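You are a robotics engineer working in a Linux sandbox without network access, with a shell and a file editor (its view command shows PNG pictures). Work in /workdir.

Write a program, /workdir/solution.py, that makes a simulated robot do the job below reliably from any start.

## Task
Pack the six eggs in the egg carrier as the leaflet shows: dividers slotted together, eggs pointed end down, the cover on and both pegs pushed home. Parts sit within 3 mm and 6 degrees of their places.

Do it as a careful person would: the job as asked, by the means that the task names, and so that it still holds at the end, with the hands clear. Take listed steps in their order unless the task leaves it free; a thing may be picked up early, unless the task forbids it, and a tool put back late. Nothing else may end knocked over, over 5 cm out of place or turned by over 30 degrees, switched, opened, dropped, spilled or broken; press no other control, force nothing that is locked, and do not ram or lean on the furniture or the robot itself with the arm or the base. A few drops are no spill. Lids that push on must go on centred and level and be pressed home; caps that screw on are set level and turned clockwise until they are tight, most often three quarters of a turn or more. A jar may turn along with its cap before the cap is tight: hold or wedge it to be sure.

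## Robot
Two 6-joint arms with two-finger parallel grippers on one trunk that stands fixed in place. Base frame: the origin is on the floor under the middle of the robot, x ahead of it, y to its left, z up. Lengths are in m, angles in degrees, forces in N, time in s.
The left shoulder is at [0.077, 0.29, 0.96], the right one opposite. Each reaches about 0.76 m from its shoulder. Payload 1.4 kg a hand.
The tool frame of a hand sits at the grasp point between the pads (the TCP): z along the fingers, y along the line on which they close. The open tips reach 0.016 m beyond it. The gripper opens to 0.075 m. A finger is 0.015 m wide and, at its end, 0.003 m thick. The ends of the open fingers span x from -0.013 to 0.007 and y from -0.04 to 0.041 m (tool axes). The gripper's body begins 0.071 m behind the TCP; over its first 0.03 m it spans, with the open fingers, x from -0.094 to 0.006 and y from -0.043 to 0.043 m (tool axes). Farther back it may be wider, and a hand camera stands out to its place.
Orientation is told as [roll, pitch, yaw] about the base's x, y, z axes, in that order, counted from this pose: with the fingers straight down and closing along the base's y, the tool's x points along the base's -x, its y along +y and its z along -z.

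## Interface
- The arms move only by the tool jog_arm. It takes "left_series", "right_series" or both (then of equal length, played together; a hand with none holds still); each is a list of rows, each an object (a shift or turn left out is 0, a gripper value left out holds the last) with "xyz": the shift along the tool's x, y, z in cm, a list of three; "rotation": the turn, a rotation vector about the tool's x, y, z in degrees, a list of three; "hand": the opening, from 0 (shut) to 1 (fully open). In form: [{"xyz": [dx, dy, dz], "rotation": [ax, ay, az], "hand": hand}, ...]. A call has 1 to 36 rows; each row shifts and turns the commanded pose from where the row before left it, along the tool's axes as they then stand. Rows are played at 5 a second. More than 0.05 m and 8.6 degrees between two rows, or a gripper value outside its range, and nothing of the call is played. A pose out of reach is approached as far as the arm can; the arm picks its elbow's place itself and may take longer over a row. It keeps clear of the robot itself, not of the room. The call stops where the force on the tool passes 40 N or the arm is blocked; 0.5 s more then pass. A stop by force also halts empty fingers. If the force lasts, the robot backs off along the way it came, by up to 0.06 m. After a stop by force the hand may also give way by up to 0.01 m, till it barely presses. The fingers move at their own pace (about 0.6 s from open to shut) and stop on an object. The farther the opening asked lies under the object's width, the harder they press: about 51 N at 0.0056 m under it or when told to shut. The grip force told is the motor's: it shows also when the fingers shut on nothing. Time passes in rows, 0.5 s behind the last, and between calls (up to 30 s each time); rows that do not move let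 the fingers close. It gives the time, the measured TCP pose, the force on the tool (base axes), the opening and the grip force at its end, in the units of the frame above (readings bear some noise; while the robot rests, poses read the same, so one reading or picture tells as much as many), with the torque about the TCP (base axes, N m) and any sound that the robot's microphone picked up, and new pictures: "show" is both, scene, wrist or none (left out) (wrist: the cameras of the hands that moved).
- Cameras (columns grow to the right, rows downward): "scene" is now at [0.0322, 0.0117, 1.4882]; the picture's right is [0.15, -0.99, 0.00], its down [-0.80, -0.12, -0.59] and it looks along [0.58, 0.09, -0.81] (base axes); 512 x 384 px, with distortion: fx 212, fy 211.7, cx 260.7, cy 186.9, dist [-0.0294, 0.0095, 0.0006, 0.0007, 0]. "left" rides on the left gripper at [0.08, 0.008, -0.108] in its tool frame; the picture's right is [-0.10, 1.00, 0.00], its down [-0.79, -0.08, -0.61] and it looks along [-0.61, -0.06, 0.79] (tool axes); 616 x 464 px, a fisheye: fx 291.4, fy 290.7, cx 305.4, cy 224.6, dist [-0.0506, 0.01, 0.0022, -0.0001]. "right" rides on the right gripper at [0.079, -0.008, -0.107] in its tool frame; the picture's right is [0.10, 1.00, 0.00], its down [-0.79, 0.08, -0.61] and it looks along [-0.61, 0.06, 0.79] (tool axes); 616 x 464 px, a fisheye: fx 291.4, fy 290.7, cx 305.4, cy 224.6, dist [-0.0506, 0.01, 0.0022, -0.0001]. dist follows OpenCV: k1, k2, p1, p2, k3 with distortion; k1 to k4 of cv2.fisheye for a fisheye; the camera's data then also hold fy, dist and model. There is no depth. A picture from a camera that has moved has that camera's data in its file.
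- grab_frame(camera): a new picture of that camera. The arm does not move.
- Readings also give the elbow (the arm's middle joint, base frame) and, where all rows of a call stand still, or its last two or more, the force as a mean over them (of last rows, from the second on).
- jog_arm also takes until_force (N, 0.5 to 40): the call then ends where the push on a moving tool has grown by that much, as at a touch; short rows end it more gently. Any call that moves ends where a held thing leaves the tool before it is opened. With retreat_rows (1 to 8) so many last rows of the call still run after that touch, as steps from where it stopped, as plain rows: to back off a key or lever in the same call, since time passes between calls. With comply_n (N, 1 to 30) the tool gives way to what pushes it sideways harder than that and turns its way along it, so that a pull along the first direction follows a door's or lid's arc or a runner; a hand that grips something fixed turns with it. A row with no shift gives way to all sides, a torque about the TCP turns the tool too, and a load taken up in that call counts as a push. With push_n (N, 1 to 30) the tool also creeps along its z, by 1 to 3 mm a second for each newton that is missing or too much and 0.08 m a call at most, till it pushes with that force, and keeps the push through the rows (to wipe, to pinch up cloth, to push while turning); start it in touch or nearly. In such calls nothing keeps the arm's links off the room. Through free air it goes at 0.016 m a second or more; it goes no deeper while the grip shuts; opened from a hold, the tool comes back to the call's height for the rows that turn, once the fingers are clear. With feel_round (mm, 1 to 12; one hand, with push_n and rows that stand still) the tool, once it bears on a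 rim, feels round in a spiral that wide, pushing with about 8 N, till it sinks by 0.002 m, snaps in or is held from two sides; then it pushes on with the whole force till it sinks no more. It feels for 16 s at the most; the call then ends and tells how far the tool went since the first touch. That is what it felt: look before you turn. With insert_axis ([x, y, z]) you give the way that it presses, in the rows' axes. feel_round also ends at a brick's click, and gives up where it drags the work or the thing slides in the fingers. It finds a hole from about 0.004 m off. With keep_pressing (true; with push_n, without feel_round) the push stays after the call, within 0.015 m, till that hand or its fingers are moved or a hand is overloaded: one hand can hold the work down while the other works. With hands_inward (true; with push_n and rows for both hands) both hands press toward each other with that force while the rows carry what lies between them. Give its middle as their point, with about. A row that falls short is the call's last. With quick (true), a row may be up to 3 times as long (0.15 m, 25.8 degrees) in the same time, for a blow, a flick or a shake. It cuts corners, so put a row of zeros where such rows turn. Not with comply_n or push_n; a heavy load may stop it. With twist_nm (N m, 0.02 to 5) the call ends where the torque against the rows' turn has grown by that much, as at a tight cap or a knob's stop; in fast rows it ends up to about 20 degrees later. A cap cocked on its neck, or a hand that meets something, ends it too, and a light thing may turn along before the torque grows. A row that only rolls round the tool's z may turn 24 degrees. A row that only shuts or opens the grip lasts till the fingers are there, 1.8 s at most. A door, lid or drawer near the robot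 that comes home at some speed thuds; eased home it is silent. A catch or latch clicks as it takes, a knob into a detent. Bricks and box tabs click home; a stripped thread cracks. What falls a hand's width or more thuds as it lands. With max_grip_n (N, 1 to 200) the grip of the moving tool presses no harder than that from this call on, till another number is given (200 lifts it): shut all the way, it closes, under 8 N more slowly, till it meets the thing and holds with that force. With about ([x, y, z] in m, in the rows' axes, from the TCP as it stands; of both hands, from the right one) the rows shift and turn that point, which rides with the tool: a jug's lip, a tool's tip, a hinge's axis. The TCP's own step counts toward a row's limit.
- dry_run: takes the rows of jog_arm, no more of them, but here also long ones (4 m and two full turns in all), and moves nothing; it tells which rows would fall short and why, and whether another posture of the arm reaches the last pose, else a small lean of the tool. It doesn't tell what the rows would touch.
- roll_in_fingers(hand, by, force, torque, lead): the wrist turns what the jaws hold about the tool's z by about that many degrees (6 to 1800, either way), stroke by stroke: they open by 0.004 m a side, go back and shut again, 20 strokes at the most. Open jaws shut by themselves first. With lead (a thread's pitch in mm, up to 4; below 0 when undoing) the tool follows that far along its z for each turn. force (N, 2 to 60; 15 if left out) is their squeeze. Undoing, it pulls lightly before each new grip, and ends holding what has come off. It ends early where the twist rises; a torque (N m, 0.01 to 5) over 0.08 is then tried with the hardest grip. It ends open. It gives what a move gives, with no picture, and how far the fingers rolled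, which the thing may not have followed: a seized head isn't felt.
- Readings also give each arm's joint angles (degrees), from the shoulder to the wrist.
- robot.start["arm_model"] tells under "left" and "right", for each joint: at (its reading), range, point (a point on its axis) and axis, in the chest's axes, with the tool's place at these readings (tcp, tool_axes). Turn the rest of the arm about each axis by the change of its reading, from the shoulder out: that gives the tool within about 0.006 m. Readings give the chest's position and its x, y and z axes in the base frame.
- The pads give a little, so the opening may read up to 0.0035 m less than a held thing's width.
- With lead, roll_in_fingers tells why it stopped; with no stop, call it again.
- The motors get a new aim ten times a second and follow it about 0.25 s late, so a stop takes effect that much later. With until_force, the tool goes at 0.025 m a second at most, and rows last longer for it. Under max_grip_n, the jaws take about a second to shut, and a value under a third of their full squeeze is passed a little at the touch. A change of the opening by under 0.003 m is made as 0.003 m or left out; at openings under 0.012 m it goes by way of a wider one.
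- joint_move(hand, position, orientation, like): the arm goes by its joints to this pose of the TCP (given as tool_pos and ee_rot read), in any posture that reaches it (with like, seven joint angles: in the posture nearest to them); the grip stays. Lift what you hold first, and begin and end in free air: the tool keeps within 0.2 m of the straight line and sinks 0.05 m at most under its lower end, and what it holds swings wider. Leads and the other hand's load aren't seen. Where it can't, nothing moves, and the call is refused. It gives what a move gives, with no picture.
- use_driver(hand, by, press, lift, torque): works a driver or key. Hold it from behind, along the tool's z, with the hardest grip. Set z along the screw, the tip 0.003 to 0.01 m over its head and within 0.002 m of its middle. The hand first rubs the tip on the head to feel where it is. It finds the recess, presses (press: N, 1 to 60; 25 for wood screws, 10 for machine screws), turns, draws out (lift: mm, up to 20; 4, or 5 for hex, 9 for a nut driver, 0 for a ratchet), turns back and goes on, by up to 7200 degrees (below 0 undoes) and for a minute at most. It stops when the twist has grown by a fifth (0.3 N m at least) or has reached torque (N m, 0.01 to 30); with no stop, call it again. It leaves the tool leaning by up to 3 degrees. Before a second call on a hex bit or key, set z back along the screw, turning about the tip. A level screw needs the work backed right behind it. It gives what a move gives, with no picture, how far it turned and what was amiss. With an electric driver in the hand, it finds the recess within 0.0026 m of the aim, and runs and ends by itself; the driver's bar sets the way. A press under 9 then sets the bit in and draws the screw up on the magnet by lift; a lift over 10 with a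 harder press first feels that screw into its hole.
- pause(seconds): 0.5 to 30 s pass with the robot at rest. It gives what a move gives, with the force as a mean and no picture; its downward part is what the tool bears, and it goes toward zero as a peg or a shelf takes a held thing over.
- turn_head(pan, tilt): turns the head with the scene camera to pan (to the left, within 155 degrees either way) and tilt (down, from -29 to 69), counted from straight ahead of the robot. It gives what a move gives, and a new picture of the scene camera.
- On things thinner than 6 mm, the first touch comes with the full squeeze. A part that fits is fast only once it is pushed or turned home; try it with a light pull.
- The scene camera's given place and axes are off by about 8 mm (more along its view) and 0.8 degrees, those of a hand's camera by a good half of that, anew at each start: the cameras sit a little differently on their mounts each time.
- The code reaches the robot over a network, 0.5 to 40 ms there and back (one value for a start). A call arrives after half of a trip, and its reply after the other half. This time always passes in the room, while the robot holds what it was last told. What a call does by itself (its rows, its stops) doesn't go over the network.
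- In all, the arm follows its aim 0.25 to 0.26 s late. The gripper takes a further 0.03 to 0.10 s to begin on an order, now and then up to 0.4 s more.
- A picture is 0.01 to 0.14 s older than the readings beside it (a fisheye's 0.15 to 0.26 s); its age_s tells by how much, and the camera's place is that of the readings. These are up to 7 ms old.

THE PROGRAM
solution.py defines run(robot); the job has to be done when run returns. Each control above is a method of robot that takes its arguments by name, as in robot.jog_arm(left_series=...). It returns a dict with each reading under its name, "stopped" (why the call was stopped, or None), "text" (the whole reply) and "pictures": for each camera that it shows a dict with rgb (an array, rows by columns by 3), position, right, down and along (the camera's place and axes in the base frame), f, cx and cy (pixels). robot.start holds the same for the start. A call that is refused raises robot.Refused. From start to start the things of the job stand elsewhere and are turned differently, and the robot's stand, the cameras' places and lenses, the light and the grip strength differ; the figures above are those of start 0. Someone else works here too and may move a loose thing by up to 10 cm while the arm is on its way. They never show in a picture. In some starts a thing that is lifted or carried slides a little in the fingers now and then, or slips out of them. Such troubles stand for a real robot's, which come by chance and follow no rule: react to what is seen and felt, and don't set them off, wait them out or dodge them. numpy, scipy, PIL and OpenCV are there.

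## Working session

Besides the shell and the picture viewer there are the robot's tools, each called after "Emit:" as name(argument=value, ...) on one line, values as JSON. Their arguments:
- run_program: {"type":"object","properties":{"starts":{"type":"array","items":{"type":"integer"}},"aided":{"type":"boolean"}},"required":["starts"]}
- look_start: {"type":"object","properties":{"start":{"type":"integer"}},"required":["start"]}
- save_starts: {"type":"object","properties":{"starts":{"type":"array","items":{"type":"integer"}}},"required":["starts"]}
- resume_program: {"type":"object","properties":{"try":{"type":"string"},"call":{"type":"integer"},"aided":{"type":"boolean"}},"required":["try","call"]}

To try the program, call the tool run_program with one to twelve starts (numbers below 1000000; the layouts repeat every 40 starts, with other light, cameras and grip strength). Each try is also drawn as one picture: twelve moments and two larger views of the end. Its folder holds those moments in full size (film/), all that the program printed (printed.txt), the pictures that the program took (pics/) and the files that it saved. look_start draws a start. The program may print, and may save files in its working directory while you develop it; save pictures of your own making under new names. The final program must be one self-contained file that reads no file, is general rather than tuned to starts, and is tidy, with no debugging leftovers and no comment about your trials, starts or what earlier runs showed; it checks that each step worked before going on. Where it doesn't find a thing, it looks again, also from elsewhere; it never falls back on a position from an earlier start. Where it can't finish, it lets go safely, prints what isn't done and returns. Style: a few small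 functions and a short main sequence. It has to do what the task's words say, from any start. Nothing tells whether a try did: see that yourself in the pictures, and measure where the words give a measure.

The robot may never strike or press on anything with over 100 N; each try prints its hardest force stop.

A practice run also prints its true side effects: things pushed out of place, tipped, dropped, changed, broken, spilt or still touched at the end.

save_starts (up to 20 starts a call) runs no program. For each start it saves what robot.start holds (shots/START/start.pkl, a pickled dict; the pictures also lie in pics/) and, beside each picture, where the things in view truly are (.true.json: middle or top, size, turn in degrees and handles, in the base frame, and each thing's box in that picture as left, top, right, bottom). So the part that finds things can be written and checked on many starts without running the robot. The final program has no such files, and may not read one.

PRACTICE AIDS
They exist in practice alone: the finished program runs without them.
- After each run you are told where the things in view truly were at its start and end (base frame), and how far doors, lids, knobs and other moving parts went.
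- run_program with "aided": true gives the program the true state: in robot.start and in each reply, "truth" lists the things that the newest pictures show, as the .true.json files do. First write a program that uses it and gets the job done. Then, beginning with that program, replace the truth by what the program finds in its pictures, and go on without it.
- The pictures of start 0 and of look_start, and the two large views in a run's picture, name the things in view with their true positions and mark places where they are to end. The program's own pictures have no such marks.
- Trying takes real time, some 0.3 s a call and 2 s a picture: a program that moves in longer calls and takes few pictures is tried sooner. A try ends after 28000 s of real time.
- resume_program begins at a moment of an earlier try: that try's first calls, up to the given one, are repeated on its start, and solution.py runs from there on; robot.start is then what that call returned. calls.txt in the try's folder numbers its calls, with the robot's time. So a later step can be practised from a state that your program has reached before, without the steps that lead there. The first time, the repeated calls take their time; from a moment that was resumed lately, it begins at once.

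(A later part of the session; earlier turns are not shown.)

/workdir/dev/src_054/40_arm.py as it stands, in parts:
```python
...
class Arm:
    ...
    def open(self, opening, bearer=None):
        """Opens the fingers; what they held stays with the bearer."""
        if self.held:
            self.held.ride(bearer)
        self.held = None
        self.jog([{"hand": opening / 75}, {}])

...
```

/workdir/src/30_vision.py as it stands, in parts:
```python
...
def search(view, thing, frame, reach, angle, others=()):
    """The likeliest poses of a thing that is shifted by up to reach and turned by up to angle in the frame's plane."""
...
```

View /workdir/pics/m.png

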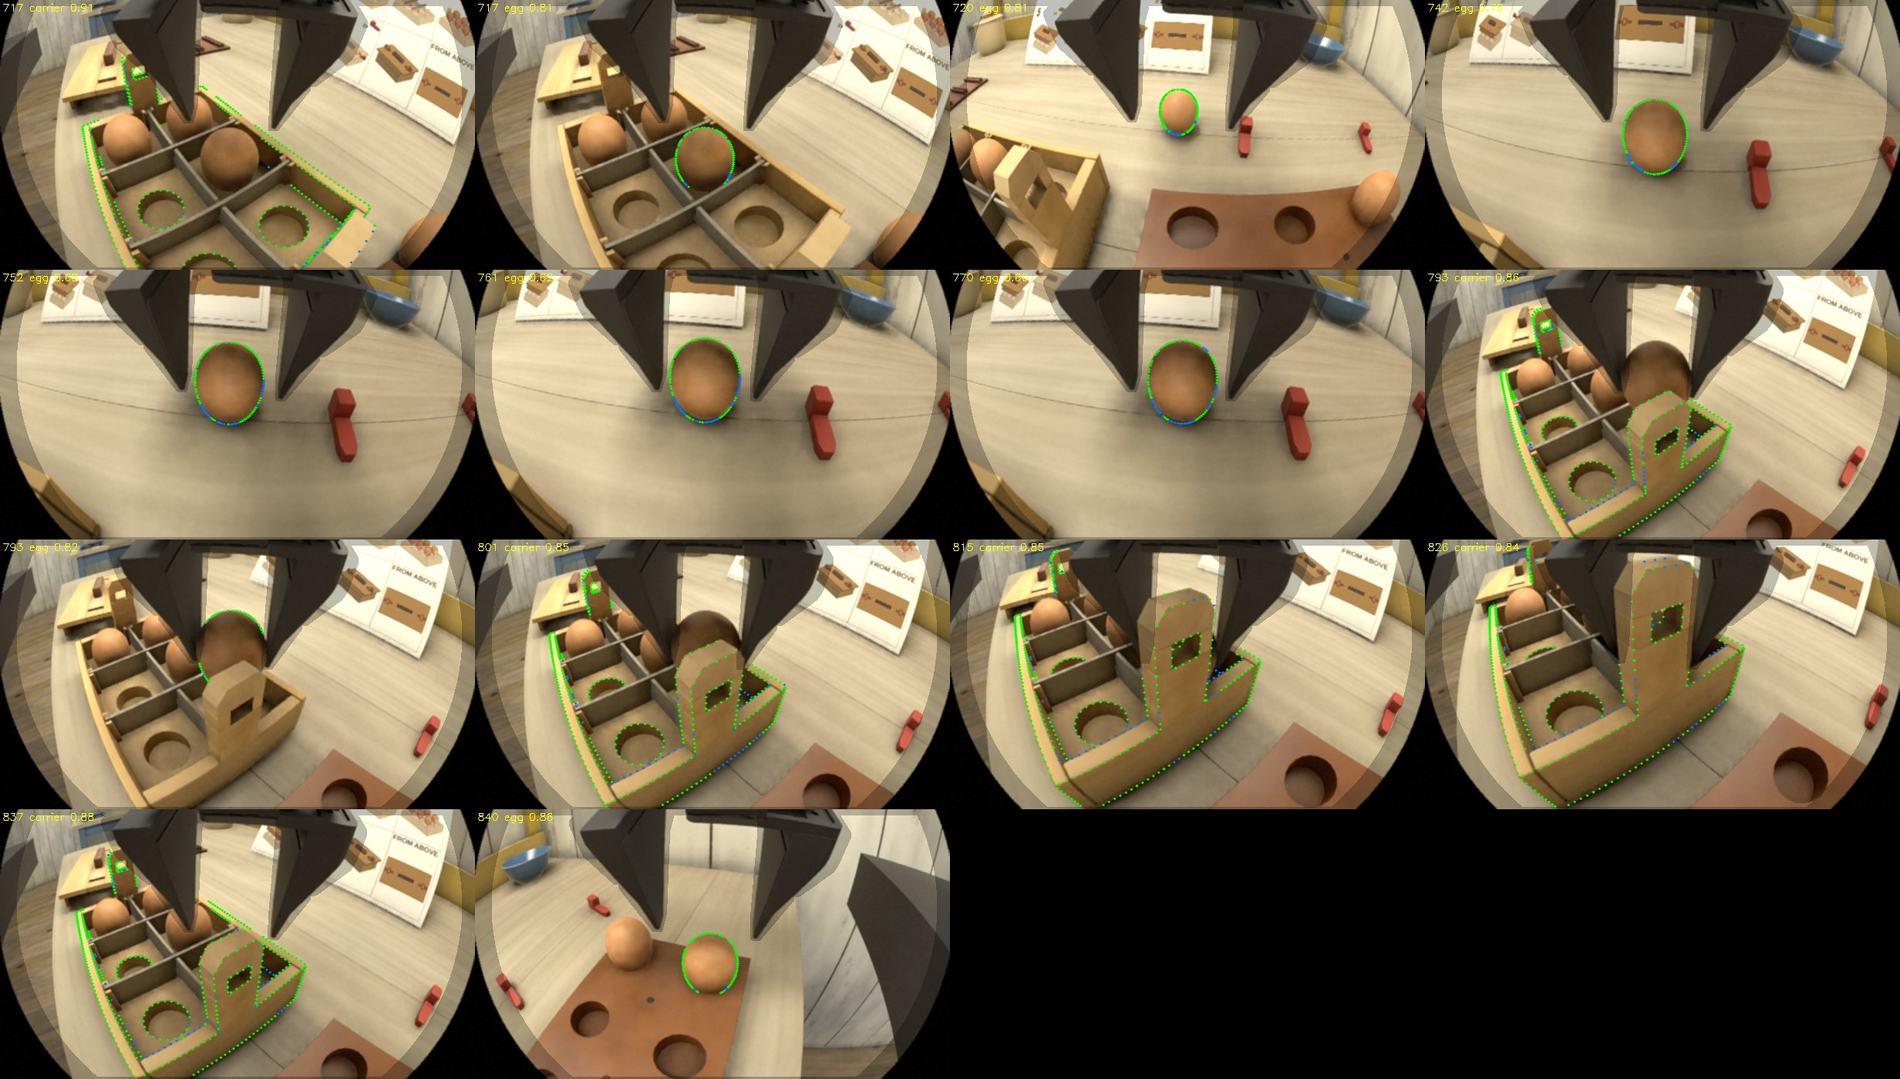

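```bash
cd /workdir; cat dev/harness.py; cat dev/ld.py; cat dev/dbg.py; cat dev/lg.sh; cat dev/mk.sh; cat dev/job_full.py
```

```text
"""Dev harness: runs the real code with logging, overlays and checkpoints."""
import lib,os,pickle,time,traceback,sys
from lib import *
from rec import Recorder
SH={k:getattr(lib,k) for k in('CARRIER','COVER','PEG','TRAY','EGG','LONG','SHORT','DECK','RACK','COVERED')}
class P(pickle.Pickler):
    def persistent_id(s,o):
        if isinstance(o,Recorder):return 'robot'
        for k,v in SH.items():
            if o is v:return k
class U(pickle.Unpickler):
    robot=None
    def persistent_load(s,k):return s.robot if k=='robot' else SH[k]
R=None;depth=0;IM=[]
def n():return len(R.log)
LOG=None
def log(*a):
    global LOG
    if LOG is None:LOG=open('log.txt','w')
    print('%4d'%n(),'  '*depth,*a,file=LOG,flush=True)
def f3(v):return '['+' '.join('%.1f'%x for x in v)+']'
def note(*a):print(n(),*a)
def checkpoint(cell,name):
    with open(f'ck_{name}.pkl','wb') as f:P(f).dump(cell)
    log('CHECKPOINT',name)
def wrap(name,after=None,before=None,obj=lib):
    fn=getattr(obj,name)
    def w(*a,**k):
        global depth
        st=before(*a,**k) if before else None
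        depth+=1
        try:r=fn(*a,**k)
        except Failed as e:
            depth-=1
            if not hasattr(e,'told'):e.told=1;log('FAILED in',name,':',e);note(STEP[0],'/',name,':',e)
            raise
        depth-=1
        if after:after(st,r,*a,**k)
        return r
    setattr(obj,name,w)
last={};STEP=['']
def instrument():
    loc=lib.locate
    def locate(view,thing,*a,**k):
        r=loc(view,thing,*a,**k);last['score']=r;last['pose']=thing.pose;return r
    lib.locate=locate
    see=lib.see
    def see2(cell,view,thing,*a,**k):
        p=thing.pose
        try:return see(cell,view,thing,*a,**k)
        finally:
            t=thing.copy();t.pose=last['pose']
            log('see',view.arm.side[0],thing.name,'%.2f'%last['score'],'moved',f3(between(p,t.pose)))
            im=draw(view,[t],cell.things,sc=1.0,text='%d %s %.2f'%(n(),thing.name,last['score']))
            os.makedirs('dbg',exist_ok=True);Image.fromarray(im).save('dbg/%04d_%s_%s.jpg'%(n(),view.arm.side[0],thing.name),quality=88)
    lib.see=see2
    wrap('slide',lambda st,r,arm,goal,*a,**k:log('slide',arm.side[0],'%d calls'%(n()-st[0]),'way',f3(between(st[1],goal)[:3]),'err',f3(between(goal,arm.pose)),'lead',f3(arm.lead[:3])),lambda arm,*a,**k:(n(),arm.pose),lib.Arm)
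    wrap('shut',lambda st,r,arm,*a,**k:log('shut',arm.side[0],'%.1f'%arm.width),None,lib.Arm)
    wrap('travel',lambda st,r,cell,arm,goal,*a,**k:log('travel',arm.side[0],f3(goal[:3,3]),'q',arm.joints.round()),None,lib.Cell)
    wrap('inspect',lambda st,r,cell,arm,t,*a,**k:log('=>',t.name,f3((inv(cell.carrier.pose)@t.pose)[:3,3]),'ypr',f3(Rotation.from_matrix((inv(cell.carrier.pose)@t.pose)[:3,:3]).as_euler('ZYX',degrees=True)),*(('grip',f3(t.local[:3,3])) if arm.held else ()),'F',f3(R.log[-3 if R.log[-2][0]=='grab_frame' else -2][2][arm.side+'_force'])))
    wrap('leaning_eggs',lambda st,r,cell:(log('LEANING',[round(np.degrees(np.arccos(p[2,2])),1) for e,p in r]),r and note('leaning',[round(float(np.degrees(np.arccos(p[2,2]))),1) for e,p in r])))
    def fallen(st,r,views,egg,others,*a):
        T=[t for t in (R.log[-1][2].get('truth') or []) if 'brown' in t['name']]
        t=min(T,key=lambda t:norm(np.array(t['centre'])*1000-egg.middle)) if T else {}
        log('FALLEN %.2f'%r,f3(egg.middle),'tilt %.0f to %.0f'%(tilt(egg.pose),np.degrees(np.arctan2(egg.pose[1,2],egg.pose[0,2]))),'true',t.get('centre'),t.get('tilt'),t.get('yaw'))
        for i,v in enumerate(best_views(views,egg,others)[:2]):
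            os.makedirs('dbg',exist_ok=True);Image.fromarray(draw(v,[egg],others,sc=1.0,text='%d fallen %.2f'%(n(),r))).save('dbg/%04d_%d_fallen.jpg'%(n(),i),quality=88)
    wrap('confirm_fallen',fallen)
    wrap('turn_egg',None,lambda cell,e:(log('TURN_EGG %.0f'%tilt(e.pose)),note('turn egg %.0f'%tilt(e.pose))))
    ns=lib.Arm.note_slide
    def ns2(arm):
        p=arm.held.pose;ns(arm)
        if arm.width>30:note('slide noted',f3(arm.held_widths),f3(between(p,arm.held.pose)[:3]))
    lib.Arm.note_slide=ns2
    sl=lib.Arm.slide
    def quiet(*a,**k):
        global log
        E=[];last['E']=E;keep,log=log,lambda *a:E.append([float(x) for x in a[6][1:-1].split()]) if a[0]=='slide' else None
        try:return car(*a,**k)
        finally:log=keep
    car=lib.carry;lib.carry=quiet
    wrap('carry',lambda st,r,cell,arm,goal:log('carry',arm.side[0],'%d calls'%(n()-st),'err',f3(between(goal,arm.held.pose)),*(('lo',f3(np.min(last['E'],0)[:3]),'hi',f3(np.max(last['E'],0)[:3])) if last['E'] else ())),lambda *a:n())
    for nm in('approach','put','refind','approve','push_peg_home','recover','bring_carrier','put_back','rake_peg'):
        if hasattr(lib,nm):wrap(nm,None,lambda *a,nm=nm,**k:log(nm.upper(),*[x.name for x in a if isinstance(x,Thing)]))
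def patch(cell):
    if not hasattr(cell,'wall'):
        cell.wall,cell.setbacks,cell.random=cell.tray.middle[1]-TRAY_TO_WALL,0,np.random.default_rng(0)
        for a in cell.arms:a.rest=shift(260,420 if a.side=='left' else -320,990)@aimed(0,10);a.force=12
        for t in cell.things:t.origin=None
    if cell.cover.seated:cell.carrier.shape=COVERED
    for a in cell.arms:a.__dict__.setdefault('held_widths',[])
    return cell
def main(robot,body,resume=None):
    global R
    R=Recorder(robot);instrument();t=time.process_time()
    try:
        if resume:
            u=U(open(resume,'rb'));u.robot=R;cell=patch(u.load())
            cell.rack.shape=RACK;cell.things+=[d for d in cell.dividers if d not in cell.things and not cell.cover.seated]
            if not hasattr(cell,'deck'):cell.deck=Thing('deck',DECK,np.eye(4));cell.things.append(cell.deck)
        else:cell=None
        body(R,cell)
    except Exception as e:traceback.print_exc(file=LOG);print("EXC",repr(e))
    finally:R.save();print('cpu %.0f'%(time.process_time()-t))
from lib import *
import harness as H
def load(run,ck):
    u=H.U(open(f'/workdir/runs/{run}/ck_{ck}.pkl','rb'));u.robot=None;return H.patch(u.load())
def views(run,cell,want=None):
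    r=Replay(f'/workdir/runs/{run}');V={};k=len(r.files)-sum(len(d['pictures']) for n,kw,d in r.log)
    for i,(n,kw,d) in enumerate(r.log):
        if 'left_width' in d:cell.left.read(d);cell.right.read(d)
        for c,p in d['pictures'].items():
            if want is None or i+1 in want:
                p=dict(p,rgb=np.array(Image.open(r.files[k]).convert('RGB')));a=getattr(cell,c);V[i+1]=View(a,p,cell.other(a));V[i+1].truth=d.get('truth')
            k+=1
    return V
def replay_at(run,ck):
    """the cell of a checkpoint, on a robot that replays what followed"""
    cell=load(run,ck);r=Replay(f'/workdir/runs/{run}')
    r.n=int([l for l in open(r.folder+'/log.txt') if l.rstrip().endswith('CHECKPOINT '+ck)][0].split()[0])
    r.k=len(r.files)-sum(len(d['pictures']) for n,kw,d in r.log[r.n:])
    cell.robot=cell.left.robot=cell.right.robot=r;return cell,r
def true_of(r,name):
    return [t for t in r.log[r.n-1][2]['truth'] if name in t['name']][0]
import sys,glob,os
from PIL import Image
import numpy as np
run,cols=sys.argv[1],int(sys.argv[2]);fs=[]
for a in sys.argv[3:]:
    if '-' in a and a[0].isdigit():
        lo,hi=a.split('-');hi,_,pat=hi.partition(':');fs+=[f for f in sorted(glob.glob(f'/workdir/runs/{run}/dbg/*{pat}*.jpg')) if int(lo)<=int(os.path.basename(f)[:4])<=int(hi)]
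    else:fs+=sorted(glob.glob(f'/workdir/runs/{run}/dbg/*{a}*.jpg'))
ims=[Image.open(f) for f in fs];w,h=ims[0].size
W=Image.new('RGB',(w*cols,h*((len(ims)+cols-1)//cols)))
for i,m in enumerate(ims):W.paste(m,((i%cols)*w,(i//cols)*h))
if W.size[0]>1900:W=W.resize((1900,int(W.size[1]*1900/W.size[0])),Image.LANCZOS)
W.save('/workdir/pics/m.png');print(len(ims))
#!/bin/bash
# lg.sh run from [to]: the log between two call numbers
awk -v a=$2 -v b=${3:-99999} '$1+0>=a && $1+0<=b && $1 ~ /^[0-9]+$/' /workdir/runs/$1/log.txt | grep -v CHEAPEST | sed 's/  */ /g; s/-0\.0/0/g; s/0\.0/0/g' | cut -c1-140
#!/bin/bash
# mk.sh [run ck]: writes the dev wrapper; prints the call to resume from
R=None
if [ -n "$1" ]; then R="'/workdir/runs/$1/ck_$2.pkl'"
python3 - <<P
import pickle
d='/workdir/runs/$1/';n=int([l for l in open(d+'log.txt') if l.rstrip().endswith('CHECKPOINT $2')][0].split()[0])
print('resume call',n+len(open(d+'calls.txt').readlines())-len(pickle.load(open(d+'rec.pkl','rb'))[1]))
P
fi
cat > /workdir/solution.py <<F
import sys;sys.path.insert(0,'/workdir/dev')
def run(robot):
    import harness,job
    harness.main(robot,job.body,$R)
F
import lib,harness as H
from lib import *
UPTO=16
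def body(robot,cell):
    if cell is None:cell=Cell(robot);cell.at=0
    try:
      while cell.at<min(len(STEPS),UPTO):
        name,step=STEPS[cell.at];H.log('#####',name);H.STEP[0]=name;lib.complete(cell,step);cell.at+=1
        if cell.at==1:H.log(*[t.name[:3]+H.f3(t.pose[:3,3]) for t in cell.things])
        H.checkpoint(cell,str(cell.at))
    except Failed as e:print('NOT DONE',name,e)
    H.log('##### finish');H.STEP[0]='finish';lib.complete(cell,finish)
```

```bash
cd /workdir; cat src/30_vision.py
```

```text
# ---------------------------------------------------------------- vision

class View:
    """A picture of a hand's camera, with the arm's readings at that moment."""

    def __init__(self, arm, picture, other=None):
        self.arm, self.joints, self.width = arm, arm.joints, arm.width
        self.rgb = cv2.GaussianBlur(picture["rgb"].astype(np.float32), (0, 0), 0.7)
        self.focal, self.centre = np.array([picture["f"], picture["fy"]]), np.array([picture["cx"], picture["cy"]])
        self.lens, self.other = picture["dist"], other and (other, other.joints, other.width)
        self.refresh()

    def refresh(self):
        """Takes up the arm's present calibration, and masks the grippers out."""
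        self.pose, self.maps = self.arm.tool_at(self.joints) @ self.arm.mount, {}
        free = np.zeros(self.rgb.shape[:2], np.uint8)
        cv2.circle(free, tuple(self.centre.astype(int).tolist()), 292, 1, -1)
        free[345:] = 0
        for arm, joints, width in filter(None, [(self.arm, self.joints, self.width), self.other]):
            for part in fingers(width) + ([] if arm is self.arm else HOUSINGS):
                points = apply(arm.tool_at(joints), part)
                if apply(inv(self.pose), points)[:, 2].min() > 5:
                    cv2.fillConvexPoly(free, cv2.convexHull(self.project(points).round().astype(np.int32)), 0)
        self.free = cv2.erode(free, np.ones((7, 7), np.uint8), borderValue=0)

    @property
    def eye(self):
        return self.pose[:3, 3]

    def project(self, points):
        local = (points - self.eye) @ self.pose[:3, :3]
        off = np.hypot(local[..., 0], local[..., 1]) + 1e-9
        angle = np.minimum(np.arctan2(off, local[..., 2]), 1.6)
        bent = angle * np.polyval([*self.lens[::-1], 1.0], angle ** 2)
        return self.centre + self.focal * local[..., :2] * (bent / off)[..., None]

    @staticmethod
    def at(image, pixels):
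        """Nearest pixel values; the image may be a stack whose layer is the third coordinate."""
        u = np.clip(pixels[..., 0] + 0.5, 0, image.shape[-1] - 1).astype(int)
        v = np.clip(pixels[..., 1] + 0.5, 0, image.shape[-2] - 1).astype(int)
        return image[v, u] if image.ndim == 2 else image[pixels[..., 2].astype(int), v, u]

    def colour(self, name):
        """How well each pixel matches a colour, from 0 to 1. Glaring pixels may be redder than they look."""
        if name not in self.maps:
            mean, spread = COLOURS[name]
            off = (tint(cv2.blur(self.rgb, (2, 2))) - tint(self.arm.white) - mean) / spread
            off[(self.rgb[..., 0] > 236) & (off[..., 0] < 0) & (name == "wood"), 0] = 0
            self.maps[name] = np.exp(-0.5 * (off ** 2).sum(2) ** 2 / 4).astype(np.float32) * self.free
        return self.maps[name]

    def nearness(self):
        """For each of twelve directions, how near each pixel is to an edge that runs that way."""
        if "edges" not in self.maps:
            gx, gy = (cv2.Sobel(self.rgb / self.arm.white, cv2.CV_32F, i, 1 - i) / 8 for i in (1, 0))
            xx, xy, yy = (gx * gx).sum(2), (gx * gy).sum(2), (gy * gy).sum(2)
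            angle, size = np.arctan2(2 * xy, xx - yy) / 2, np.sqrt((xx + yy + np.hypot(xx - yy, 2 * xy)) / 2)
            parts = [(2000 * size * f(angle)).astype(np.int16) for f in (np.cos, np.sin)]
            edges = (cv2.Canny(*parts, 45, 80, L2gradient=True) > 0) & (self.free > 0)
            layers = [~(edges & (np.abs(np.sin(angle - k * np.pi / 12)) < 0.3)) for k in range(12)]
            distance = np.array([cv2.distanceTransform(m.astype(np.uint8), cv2.DIST_L2, 3) for m in layers])
            self.maps["edges"] = 1 / (1 + np.minimum(distance, 50) ** 2 / 5)
        return self.maps["edges"]

    def normals(self, points, directions):
        run = self.project(points + 0.1 * directions) - self.project(points)
        return run[:, ::-1] * (-1, 1) / (norm(run, axis=1, keepdims=True) + 1e-9)

    def find_edges(self, pixels, normals, window, dark_to_light=False):
        """The distance along each normal to the likeliest edge within the window; nan where there is none."""
        steps = np.arange(-window - 1, window + 1.01, 0.5)
        grid = pixels[:, None] + steps[:, None] * normals[:, None]
        sideways = (normals[:, ::-1] * (-1, 1))[:, None]
        profile = sum(cv2.remap(self.rgb, (grid + k * sideways).astype(np.float32), None, cv2.INTER_LINEAR)
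                      for k in (-1.2, 0, 1.2)) / (3 * self.arm.white)
        rise = profile[:, 2:] - profile[:, :-2]
        slope = rise.mean(2) if dark_to_light else norm(rise, axis=2)
        strength = slope / (profile[:, 2:] + profile[:, :-2]).mean(2) if dark_to_light else np.minimum(slope, 0.2)
        peak = (slope[:, 1:-1] >= slope[:, 2:]) & (slope[:, 1:-1] > slope[:, :-2])
        merit = peak * strength[:, 1:-1] * np.exp(-(steps[2:-2] / window) ** 2 * (0.5 if dark_to_light else 1))
        rows, best = np.arange(len(pixels)), merit.argmax(1) + 1
        before, top, after = slope[rows, best - 1], slope[rows, best], slope[rows, best + 1]
        offset = steps[best + 1] + 0.25 * (before - after) / np.minimum(before - 2 * top + after, -1e-6)
        return np.where((merit.max(1) > 0) & (strength[rows, best] > 0.035), offset, np.nan)

    def outline(self, thing, others=(), masked=True):
        """The points on a thing's edges that this view can see, and the edges' directions."""
        points, directions = thing.shape.edges(apply(inv(thing.pose), self.eye[None])[0])
        points, directions = apply(thing.pose, points), directions @ thing.pose[:3, :3].T
        seen = self.at(self.free, self.project(points)) > 0 if masked else np.ones(len(points), bool)
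        for body in ([] if thing.shape is EGG else [thing]) + [o for o in others if o is not thing.original]:
            seen[seen] = ~body.hides(points[seen], self.eye)
        return points[seen], directions[seen]

    def shows(self, thing, others=()):
        """How much of a thing's outline is in plain view."""
        return len(self.outline(thing, others)[0]) / (len(self.outline(thing, masked=False)[0]) + 1)

    def match(self, thing, moves, others=()):
        """A quick score for a thing's edges and colour after each of many small moves."""
        points, directions = self.outline(thing, others, masked=False)
        if len(points) < 8:
            return np.zeros(len(moves))
        some = np.linspace(0, len(points) - 1, min(len(points), 130)).astype(int)
        points, normals = points[some], self.normals(points[some], directions[some])
        layer = np.round(np.arctan2(normals[:, 1], normals[:, 0]) * 12 / np.pi) % 12
        pixels = self.project(apply(moves, points))
        free = self.at(self.free, pixels)
        near = self.at(self.nearness(), np.dstack([pixels, np.broadcast_to(layer, free.shape)])) * free
        inside = self.project(apply(moves, 0.7 * points[::4] + 0.3 * thing.middle))
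        colour = self.at(self.colour(thing.shape.colour), inside)
        return (near.sum(1) + 2 * colour.sum(1)) / (free.sum(1) + 0.25 * len(points))

    def agreement(self, thing, others=(), within=1.1):
        """How much of a thing's outline and colour this view shows where it should be, from 0 to 1."""
        points, directions = self.outline(thing, others)
        if len(points) < 15:
            return 0.0
        hits = np.abs(self.find_edges(self.project(points), self.normals(points, directions), 2)) < within
        inside = self.project(0.7 * points + 0.3 * thing.middle)
        colour = self.at(self.colour(thing.shape.colour), inside).sum() / (self.at(self.free, inside).sum() + 3)
        return hits.sum() / (len(points) + 5) * min(1.0, (0.3 if thing.shape.radius < 100 else 0.6) + 1.4 * colour)


def tint(rgb):
    red, green, blue = np.moveaxis(np.log(rgb + 8), -1, 0)
    return np.stack([red - green, green - blue, green], -1)


def fit(views, freedom, others=()):
    """Moves things and views till the things' edges match the pictures.

    freedom maps each of them that may move to a frame, and to how far it may shift and turn in that frame.
    """
    bodies = list(freedom)
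    starts = [body.pose for body in bodies]
    stiffness = np.concatenate([freedom[body][1] for body in bodies]) ** -2.0
    moves = np.zeros(6 * len(bodies))
    for window in (5, 4, 3, 3, 2, 2):
        slopes, offsets = [np.zeros((0, len(moves)))], [np.zeros(0)]
        for view, thing in product(views, [body for body in bodies if isinstance(body, Thing)]):
            points, directions = view.outline(thing, others)
            if len(points) == 0:
                continue
            pixels, normals = view.project(points), view.normals(points, directions)
            offset = view.find_edges(pixels, normals, window)
            pull = np.stack([((view.project(points + 0.1 * e) - pixels) * normals).sum(1) * 10 for e in np.eye(3)], 1)
            slope = np.zeros((len(points), len(bodies), 6))
            for body, sign in ((thing, 1), (view, -1)):
                if body in freedom:
                    frame = freedom[body][0]
                    lever, force = apply(inv(frame), points), sign * pull @ frame[:3, :3]
                    slope[:, bodies.index(body)] = np.c_[force, np.radians(np.cross(lever, force))]
            slopes.append(slope.reshape(len(points), -1)[np.isfinite(offset)])
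            offsets.append(offset[np.isfinite(offset)])
        slope, offset, step = np.concatenate(slopes), np.concatenate(offsets), np.zeros(len(moves))
        for scale in (window, window / 2, window / 4, window / 4):
            weighted = slope.T * 0.7 / (1 + ((offset - slope @ step) / scale) ** 2)
            step = np.linalg.solve(weighted @ slope + np.diag(stiffness), weighted @ offset - stiffness * moves)
        moves += step
        for body, start, move in zip(bodies, starts, moves.reshape(-1, 6)):
            frame = freedom[body][0]
            body.pose = frame @ to_pose(move) @ inv(frame) @ start


def search(view, thing, frame, reach, angle, others=()):
    """The likeliest poses of a thing that is shifted by up to reach and turned by up to angle in the frame's plane."""
    step = max(2.2 * norm(thing.middle - view.eye) / view.focal[0], reach / 16)
    grid = np.mgrid[-reach:reach + step / 2:step, -reach:reach + step / 2:step].reshape(2, -1).T
    moves = shift(*(grid[norm(grid, axis=1) <= reach + step] @ frame[:3, :2].T).T)
    count = int(np.radians(angle) * thing.shape.radius / step / 1.3 + 0.5)
    found = []
    for turned in np.linspace(-angle, angle, 2 * count + 1) if count else [0.0]:
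        trial = thing.copy(frame @ turn("z", turned) @ inv(frame))
        score = view.match(trial, moves, others) * (1 - 0.03 * norm(moves[:, :3, 3], axis=1) / reach)
        found.append((score.max(), moves[score.argmax()] @ trial.pose))
    scores = np.array([0] + [score for score, _ in found] + [0])
    peaks = [found[i] for i in np.flatnonzero((scores[1:-1] >= scores[:-2]) & (scores[1:-1] > scores[2:]))]
    return [pose for _, pose in sorted(peaks, key=lambda peak: -peak[0])[:3]]


def shake(view, thing, slack, others=()):
    """Improves a rough pose by trying many small changes of its distance, place and tilt."""
    random = np.random.default_rng(0)
    for scale in (1, 1, 0.7, 0.5, 0.3):
        ray = (thing.middle - view.eye) / norm(thing.middle - view.eye)
        draws = random.normal(size=(1500, 7)) * scale * (np.arange(1500) > 0)[:, None]
        moves = shift(*(thing.middle + 3 * draws[:, :3] + 1.5 * slack[0] * draws[:, 6:] * ray).T)
        moves[:, :3, :3] = Rotation.from_rotvec(0.8 * slack[1] * draws[:, 3:6], degrees=True).as_matrix()
        moves = moves @ shift(*-thing.middle)
        thing.pose = moves[view.match(thing, moves, others).argmax()] @ thing.pose


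def locate(view, thing, reach, angle, others=(), slack=(1.5, 0.4), frame=None, rises=(0,)):
    """Sets a thing's pose to where the view shows it, and returns how well that agrees.

    It is sought in the frame's plane (its own, if none is given), which it may leave by the slack (mm, degrees).
    The search begins at each of the rises, given in slacks. A large slack is for a camera that is not yet calibrated.
    """
    start = thing.pose
    best = (0.0, start)
    angle = min(angle, thing.shape.symmetry / 2) if frame is None else angle
    spread = np.array([4, 4, slack[0], slack[1], slack[1], 4 if angle else slack[1]])
    for rise in (0, 2, -2, 4, -4, 6, -6) if slack[0] > 5 else rises:
        thing.pose = shift(z=rise * slack[0]) @ start
        for thing.pose in search(view, thing, thing.pose if frame is None else frame, reach, angle, others):
            if slack[0] > 5:
                shake(view, thing, slack, others)
            fit([view], {thing: (thing.pose if frame is None else frame, spread)}, others)
            best = max(best, (view.agreement(thing, others), thing.pose), key=lambda option: option[0])
            if best[0] > 0.9:
                break
        if best[0] > 0.85:
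            break
    thing.pose = best[1]
    return best[0]


def spots(views, shape, size):
    """Places on the table that stand out by a shape's colour over about that size, the best first."""
    x, y = np.mgrid[100:860:3.0, -680:760:3.0]
    places = np.stack([x, y, np.full_like(x, TABLE + shape.middle[2])], -1)
    total, weight = 0, 0.05
    for view in views:
        pixels, nearness = view.project(places), (300 / norm(places - view.eye, axis=-1)) ** 2
        total = total + view.at(view.colour(shape.colour), pixels) * nearness
        weight = weight + view.at(view.free, pixels) * nearness
    score, around = (cv2.GaussianBlur(total / weight, (0, 0), size / k) for k in (12, 4))
    score = (score - around) * ((x > TABLE_EDGE) & (x < 800 - shape.radius) & (np.abs(y - 40) < 640))
    peaks = (score == cv2.dilate(score, np.ones((int(size / 4) * 2 + 1,) * 2))) & (score > 0.07)
    return places[peaks][np.argsort(-score[peaks])][:, :2]


# ---------------------------------------------------------------- calibration

NEAR_BODY = np.array([0.0, 11.0, 94.0, 74.0, 0.0, 0.0])
OFFSET_SPREAD = np.array([0.7, 0.7, 1.2, 2.5, 2.0, 2.5] * 2 + [2.5] * 6)


def measure_table_colour(views):
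    """The colour of the table top: the commonest among the lighter half of what lies on it."""
    x, y = np.mgrid[300:560:5.0, -400:500:5.0]
    samples = []
    for view in views:
        pixels = view.project(np.stack([x, y, np.full_like(x, TABLE)], -1))
        u, v = pixels[view.at(view.free, pixels) > 0].round().astype(int).T
        samples.append(view.rgb[v, u])
    samples = np.concatenate(samples)
    samples = samples[samples[:, 2] > np.percentile(samples[:, 2], 45)]
    return np.median(samples, 0).astype(np.float32)


def fit_mount(arm, views):
    """Finds how the camera sits on the hand from the fingers' outlines."""
    nominal, spread, move = arm.mount, np.array([4.4, 2.5, 4.7, 0.4, 0.4, 0.4]), np.zeros(6)

    def project(view, move, points):
        view.pose = shift(*move[:3]) @ nominal @ to_pose(np.r_[0, 0, 0, move[3:]])
        return view.project(points)

    for window in (24, 20, 14, 10, 7, 5, 4, 3, 2, 2):
        matches = []
        for view, sign in product(views, (1, -1)):
            tip = [(6.2, 0.8, 15.6), (6.2, 2.2, 15.6)]
            lines = [(FINGER_FRONT, (0, sign, 0)), (tip, (0, 0, 1)), (FINGER_REAR, (0, -sign, 0))]
            for line, outward in lines[:3 if view.width > 35 else 2]:
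                points, directions = along(finger(line, view.width, sign), 0.4 if line is tip else 2)
                pixels, normals = project(view, move, points), view.normals(points, directions)
                away = view.project(points + 0.1 * np.array(outward)) - pixels
                normals *= np.sign((away * normals).sum(1, keepdims=True))
                offset = view.find_edges(pixels, normals, window, dark_to_light=True)
                good = np.isfinite(offset)
                matches.append((view, points[good], (pixels + offset[:, None] * normals)[good], normals[good]))

        def misfit(move):
            errors = np.concatenate([((project(v, move, p) - seen) * n).sum(1) for v, p, seen, n in matches])
            return np.r_[np.sign(errors) * np.sqrt(np.log1p((4 * errors / window) ** 2)) / 2, move / spread]

        move = least_squares(misfit, move, max_nfev=8).x
    arm.mount = shift(*move[:3]) @ nominal @ to_pose(np.r_[0, 0, 0, move[3:]])


def fit_offsets(arms, things, sightings):
    """Finds the arms' offsets and roots and the things' poses from (view, thing, its pose as that camera saw it).

    Returns each sighting's misfit.
    """
    hand, part = np.array([(arms.index(view.arm), things.index(thing)) for view, thing, _ in sightings]).T
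    joints, nominal = np.array([view.joints for view, _, _ in sightings]), np.array([arm.nominal for arm in arms])
    seen = np.array([view.arm.mount @ pose for view, _, pose in sightings])
    spread = np.repeat([1.3, 0.3], 3) * norm([pose[:3, 3] for _, _, pose in sightings], axis=1)[:, None] / 300

    def unpack(x):
        """A root is shifted so that the tool is read about right when it is near the body."""
        offsets = x[:12].reshape(2, 6)
        moved = between(forward(np.zeros(3), NEAR_BODY), forward(np.zeros(3), NEAR_BODY + offsets))[:, :3]
        return offsets, nominal - moved + x[12:18].reshape(2, 3), flat(*x[18:].reshape(-1, 3).T)

    def misfits(x):
        offsets, roots, poses = unpack(x)
        return between(poses[part], forward(roots[hand].T, joints + offsets[hand]) @ seen) / spread

    x = guess = np.concatenate([np.zeros(18)] + [(*thing.pose[:2, 3], heading(thing.pose)) for thing in things])
    doubt = np.r_[OFFSET_SPREAD, np.full(3 * len(things), 100)]
    for loss in ("linear", "soft_l1"):
        x = least_squares(lambda x: np.r_[misfits(x).ravel(), (x - guess) / doubt], x, loss=loss, f_scale=2).x
    offsets, roots, poses = unpack(x)
    for i, arm in enumerate(arms):
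        arm.offsets, arm.root = offsets[i], roots[i]
    for thing, pose in zip(things, poses):
        thing.pose = pose
    return norm(misfits(x), axis=1)
```

```bash
cd /workdir; cat src/40_arm.py; cat > dev/mv.py <<'E'
import glob,re,sys,numpy as np
rows=[]
for f in sorted(glob.glob('/workdir/runs/05*/log.txt')+glob.glob('/workdir/runs/04[6-9]*/log.txt')):
    first=False
    for l in open(f):
        if 'APPROACH' in l:first=True;continue
        m=re.search(r'see . (\w+) ([\d.]+) moved \[(.*)\]',l)
        if m:
            v=np.array(m[3].split(),float);rows.append((m[1],first,float(m[2]),np.linalg.norm(v[:3]),f.split('/')[3],l.split()[0],m[3]));first=False
for name in('egg','peg'):
  for first in(True,False):
    R=[r for r in rows if r[0]==name and r[1]==first];d=np.array([r[3] for r in R]);s=np.array([r[2] for r in R])
    print(name,first,len(R),'move',np.percentile(d,[50,90,99]).round(1),'score',np.percentile(s,[1,5,10,50]))
    for r in sorted(R,key=lambda r:-r[3])[:10]:print('   ',r[2],r[4:],)
E
python3 dev/mv.py
```

```text
# ---------------------------------------------------------------- arms

def corners(low, high, counts):
    return np.array(list(product(*(np.linspace(a, b, n) for a, b, n in zip(low, high, counts)))))


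# The fingers' carriages, the gripper's body, the wrist behind it and the camera, in the tool frame.
HOUSINGS = [corners((-93, -30, -62), (6, 30, -62), (9, 6, 1)), corners((-94, -43, -101), (6, 43, -71), (5, 5, 2)),
            corners((-80, -36, -230), (-8, 36, -110), (2, 2, 4)), corners((58, -22, -126), (95, 22, -92), (3, 3, 3))]
ARM_MARGIN = 14.0       # the robot stops an arm that comes nearer than this to the other
LIMITS = np.array([(-140, -85, 6, -86, -80, -114), (140, 115, 172, 86, 80, 114)], float)


class Arm:
    """One arm. Its motors' readings plus the offsets, counted from its root, give the tool's true pose."""

    def __init__(self, robot, side):
        self.robot, self.side = robot, side
        self.nominal = np.array([60.0, 300.0 if side == "left" else -300.0, 960.0])
        self.rest = shift(260, 420 if side == "left" else -320, TABLE + 250) @ aimed(0, 10)
        self.held, self.narrowest, self.force, self.held_widths = None, 0.0, 0.0, []
        self.forget_calibration()
        self.read(robot.start)
        self.command, self.lead = forward(self.nominal, self.joints), np.zeros(6)

    def forget_calibration(self):
        g = np.sign(self.nominal[1])
        self.root, self.offsets, self.mount, self.white = self.nominal, np.zeros(6), shift(80, 7.9 * g, -107.4), None
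        self.mount[:3, :3] = Rotation.from_matrix(
            [[-0.0976 * g, -0.7871, -0.6091], [0.9952, -0.0772 * g, -0.0598 * g], [0, -0.612, 0.7908]]).as_matrix()

    def read(self, reply):
        pose = shift(*np.array(reply[self.side + "_tool_pos"]) * 1000)
        pose[:3, :3] = Rotation.from_euler("xyz", reply[self.side + "_ee_rot"], degrees=True).as_matrix()
        self.joints = inverse(self.nominal, pose @ DOWN)[0]
        self.width = reply[self.side + "_width"] * 1000
        if self.held and self.held.shape is EGG and self.width < self.held_widths[-1] - 0.75:
            self.note_slide()

    def note_slide(self):
        """An egg that has slid down in the fingers is held where it is thinner, which tells how far it has gone."""
        self.held_widths.append(self.width)
        before, now = 9 * np.sqrt(self.held_widths[0] - np.array(self.held_widths[-2:]))
        self.held.pose = shift(z=before - now) @ self.held.pose

    def tool_at(self, joints):
        return forward(self.root, joints + self.offsets)

    @property
    def pose(self):
        return self.tool_at(self.joints)

    def jog(self, rows, **options):
        for first in range(0, len(rows), 36):
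            reply = self.robot.jog_arm(**{self.side + "_series": rows[first:first + 36]}, **options)
            self.read(reply)
            if reply["stopped"] or any("out of reach" in reading for reading in reply):
                self.command, self.lead = forward(self.nominal, self.joints), np.zeros(6)
                raise Failed(f"the {self.side} arm was stopped: {reply['stopped'] or 'it can go no farther'}")

    def play(self, tools, opening=None):
        """Takes the tool through the poses, one to a row; the opening is in mm."""
        rows = []
        for joints in inverse(self.root, np.array([nudged(tool, self.lead) for tool in tools]))[0]:
            aim = forward(self.nominal, np.clip(joints - self.offsets, *LIMITS))
            way = between(self.command, aim)
            count = int(max(norm(way[:3]) / 45, norm(way[3:]) / 8)) + 1
            for _ in range(count):
                step = to_step(inv(self.command) @ nudged(self.command, way / count))
                self.command = nudged(self.command, way / count)
                rows.append({"xyz": (step[:3] / 10).tolist(), "rotation": step[3:].tolist()})
        if opening is not None:
            rows[0]["hand"] = opening / 75
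        self.jog(rows)

    def slide(self, goal, step=5.0, within=0.8, tries=6, most=12.0):
        """Moves the tool straight to the goal, leading the soft joints by their error."""
        start, limit = self.pose, np.repeat([most, most / 6], 3)
        way = between(start, goal)
        count = int(max(norm(way[:3]), 2 * norm(way[3:])) / step) + 1
        for i in range(1, count + tries + 1):
            aim = nudged(start, way * min(i / count, 1))
            self.play([aim])
            error = between(self.pose, aim)
            if i >= count and norm(error * (1, 1, 0.7, 1, 1, 0.7)) < within:
                break
            self.lead = np.clip(self.lead + 0.65 * error, -limit, limit)

    def relax(self):
        """Stops pressing on whatever the tool touches."""
        self.lead = np.zeros(6)
        self.play([self.pose])

    def open(self, opening, bearer=None):
        """Opens the fingers; what they held stays with the bearer."""
        if self.held:
            self.held.ride(bearer)
        self.held = None
        self.jog([{"hand": opening / 75}, {}])

    def shut(self, force):
        self.force = force
        self.jog([{"hand": 0.0}, {}, {}, {}], max_grip_n=force)

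    def hold(self, thing, narrowest):
        self.held, self.narrowest, self.held_widths = thing, narrowest, [self.width]
        thing.ride(self)

    def has_dropped(self, force=None):
        """Shuts the fingers again on what they should hold, and tells whether they are empty."""
        if self.held:
            self.shut(force or self.force)
        return self.held is not None and self.width < self.narrowest

    def strain(self, tools):
        """What it costs to take up each tool pose; 1000 or more if it is out of reach."""
        joints, spare = inverse(self.root, tools)
        room = np.minimum(joints - self.offsets - LIMITS[0], LIMITS[1] - joints + self.offsets).min(-1)
        return 45 / np.maximum(spare - 4, 0.01) + 14 / np.maximum(room - 1, 0.01)

    def spheres(self, tools):
        """Centres and radii of spheres that enclose the hand and the forearm."""
        elbow, wrist, _ = (link[..., None, :3, 3] for link in links(self.root, inverse(self.root, tools)[0]))
        forearm = elbow + (wrist - elbow) * np.array([0, 0.35, 0.7, 1])[:, None]
        hand = apply(tools, np.array([(-4, 0, 0), (-15, 25, -50), (-15, -25, -50), (-55, 0, -80), (-44, 0, -165),
                                      (75, 0, -115), (15, 0, -110)], float))
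        return np.concatenate([hand, forearm], -2), np.array([32, 40, 40, 58, 55, 36, 35, 55, 50, 50, 55])
egg True 259 move [ 3.5  8.  15.4] score [0.509 0.61  0.67  0.79 ]
    0.81 ('056_start105', '720', '89.6 12.1 -15.7 -0.6 -0.5 -0.7')
    0.06 ('056_start103', '967', '29.0 -35.6 -35.2 -0.1 -0.4 0.7')
    0.82 ('056_start105', '1031', '-5.4 -11.3 -10.8 -0.4 -0.1 1.0')
    0.78 ('051_start78', '1754', '5.0 13.6 0.2 0.5 0.6 0.3')
    0.78 ('050_start19', '843', '-5.0 -3.2 12.5 -0.4 -0.7 -0.5')
    0.72 ('050_start19', '933', '-4.9 -3.3 11.7 -0.5 -0.4 -0.4')
    0.76 ('051_start77', '516', '-5.0 -7.0 8.7 -0.5 -0.1 0.3')
    0.73 ('051_start72', '535', '-1.8 -4.1 10.6 0.5 -1.1 -0.9')
    0.74 ('051_start71', '688', '-3.1 -4.7 9.7 0.1 0.6 -0.1')
    0.71 ('056_start111', '659', '-4.1 -4.7 9.1 0.5 0.1 -0.2')
egg False 1106 move [0.9 2.1 3.8] score [0.35   0.4825 0.55   0.78  ]
    0.8 ('051_start78', '1566', '-6.4 -9.1 -7.1 -0.5 0.2 0.4')
    0.77 ('051_start78', '1615', '-5.3 5.5 7.1 -0.0 -0.1 0.0')
    0.58 ('056_start105', '517', '4.4 -3.4 2.1 -0.1 -0.1 -0.0')
    0.72 ('050_start7', '571', '4.6 -3.1 1.2 -0.0 -0.0 -0.0')
    0.65 ('056_start106', '654', '-3.8 -3.5 2.0 -0.1 0.0 -0.0')
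    0.65 ('047_start3', '872', '3.5 -3.0 1.8 -0.0 -0.1 -0.0')
    0.74 ('056_start107', '943', '3.8 -3.1 0.2 -0.0 0.0 0.0')
    0.59 ('047_start2', '759', '-3.2 2.9 2.1 0.0 0.1 -0.0')
    0.74 ('047_start4', '868', '3.3 -2.7 0.8 -0.1 -0.1 0.0')
    0.78 ('056_start112', '1053', '-2.8 3.0 0.4 -0.0 0.0 0.0')
peg True 114 move [ 4.5  8.3 11.5] score [0.7826 0.83   0.85   0.9   ]
    0.9 ('056_start111', '1448', '-3.0 -11.7 -0.4 -0.3 0.0 1.1')
    0.88 ('056_start111', '1245', '-2.2 -11.4 -1.0 -1.0 -0.2 -1.8')
    0.84 ('050_start0', '1510', '6.6 5.5 -5.3 0.1 0.2 2.1')
    0.86 ('051_start71', '1547', '-2.9 -8.9 -1.3 -0.3 0.9 0.0')
    0.86 ('049_start0', '63', '6.8 4.3 -4.7 -0.4 0.3 1.3')
    0.89 ('051_start71', '1273', '-1.7 -8.7 -0.3 -0.1 -0.4 -2.6')
    0.9 ('050_start11', '1394', '6.1 -1.6 -6.2 -0.2 -1.1 0.2')
    0.89 ('050_start0', '1677', '-4.2 -7.6 -0.3 0.2 1.0 0.6')
    0.88 ('051_start71', '1461', '2.0 5.9 -6.0 -0.0 0.2 0.5')
    0.93 ('056_start111', '1174', '4.4 3.3 -6.5 -0.2 -0.2 0.2')
peg False 747 move [1.1 2.7 3.9] score [0.6846 0.74   0.77   0.86  ]
    0.95 ('047_start4', '1422', '-4.3 0.8 3.4 0.5 -0.3 0.5')
    0.85 ('051_start66', '1298', '-4.5 0.5 -0.3 -0.0 -0.0 -2.5')
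    0.77 ('051_start73', '1501', '-4.3 0.7 0.4 -0.2 -0.0 8.2')
    0.93 ('051_start77', '1322', '-2.8 1.5 3.0 0.4 0.6 1.1')
    0.66 ('051_start75', '1205', '-1.3 -3.8 -1.2 0.0 -0.0 -1.3')
    0.91 ('051_start71', '1464', '-3.2 -1.3 2.3 0.7 0.1 -0.0')
    0.82 ('050_start11', '1608', '0.9 -2.2 -3.4 0.0 0.0 0.2')
    0.89 ('050_start0', '1441', '0.2 3.4 -2.0 0.2 -0.3 -0.0')
    0.95 ('056_start111', '1381', '-2.9 -1.3 2.3 0.2 -0.5 0.1')
    0.89 ('050_start0', '1397', '-1.9 3.4 -0.4 0.4 0.6 0.0')
```

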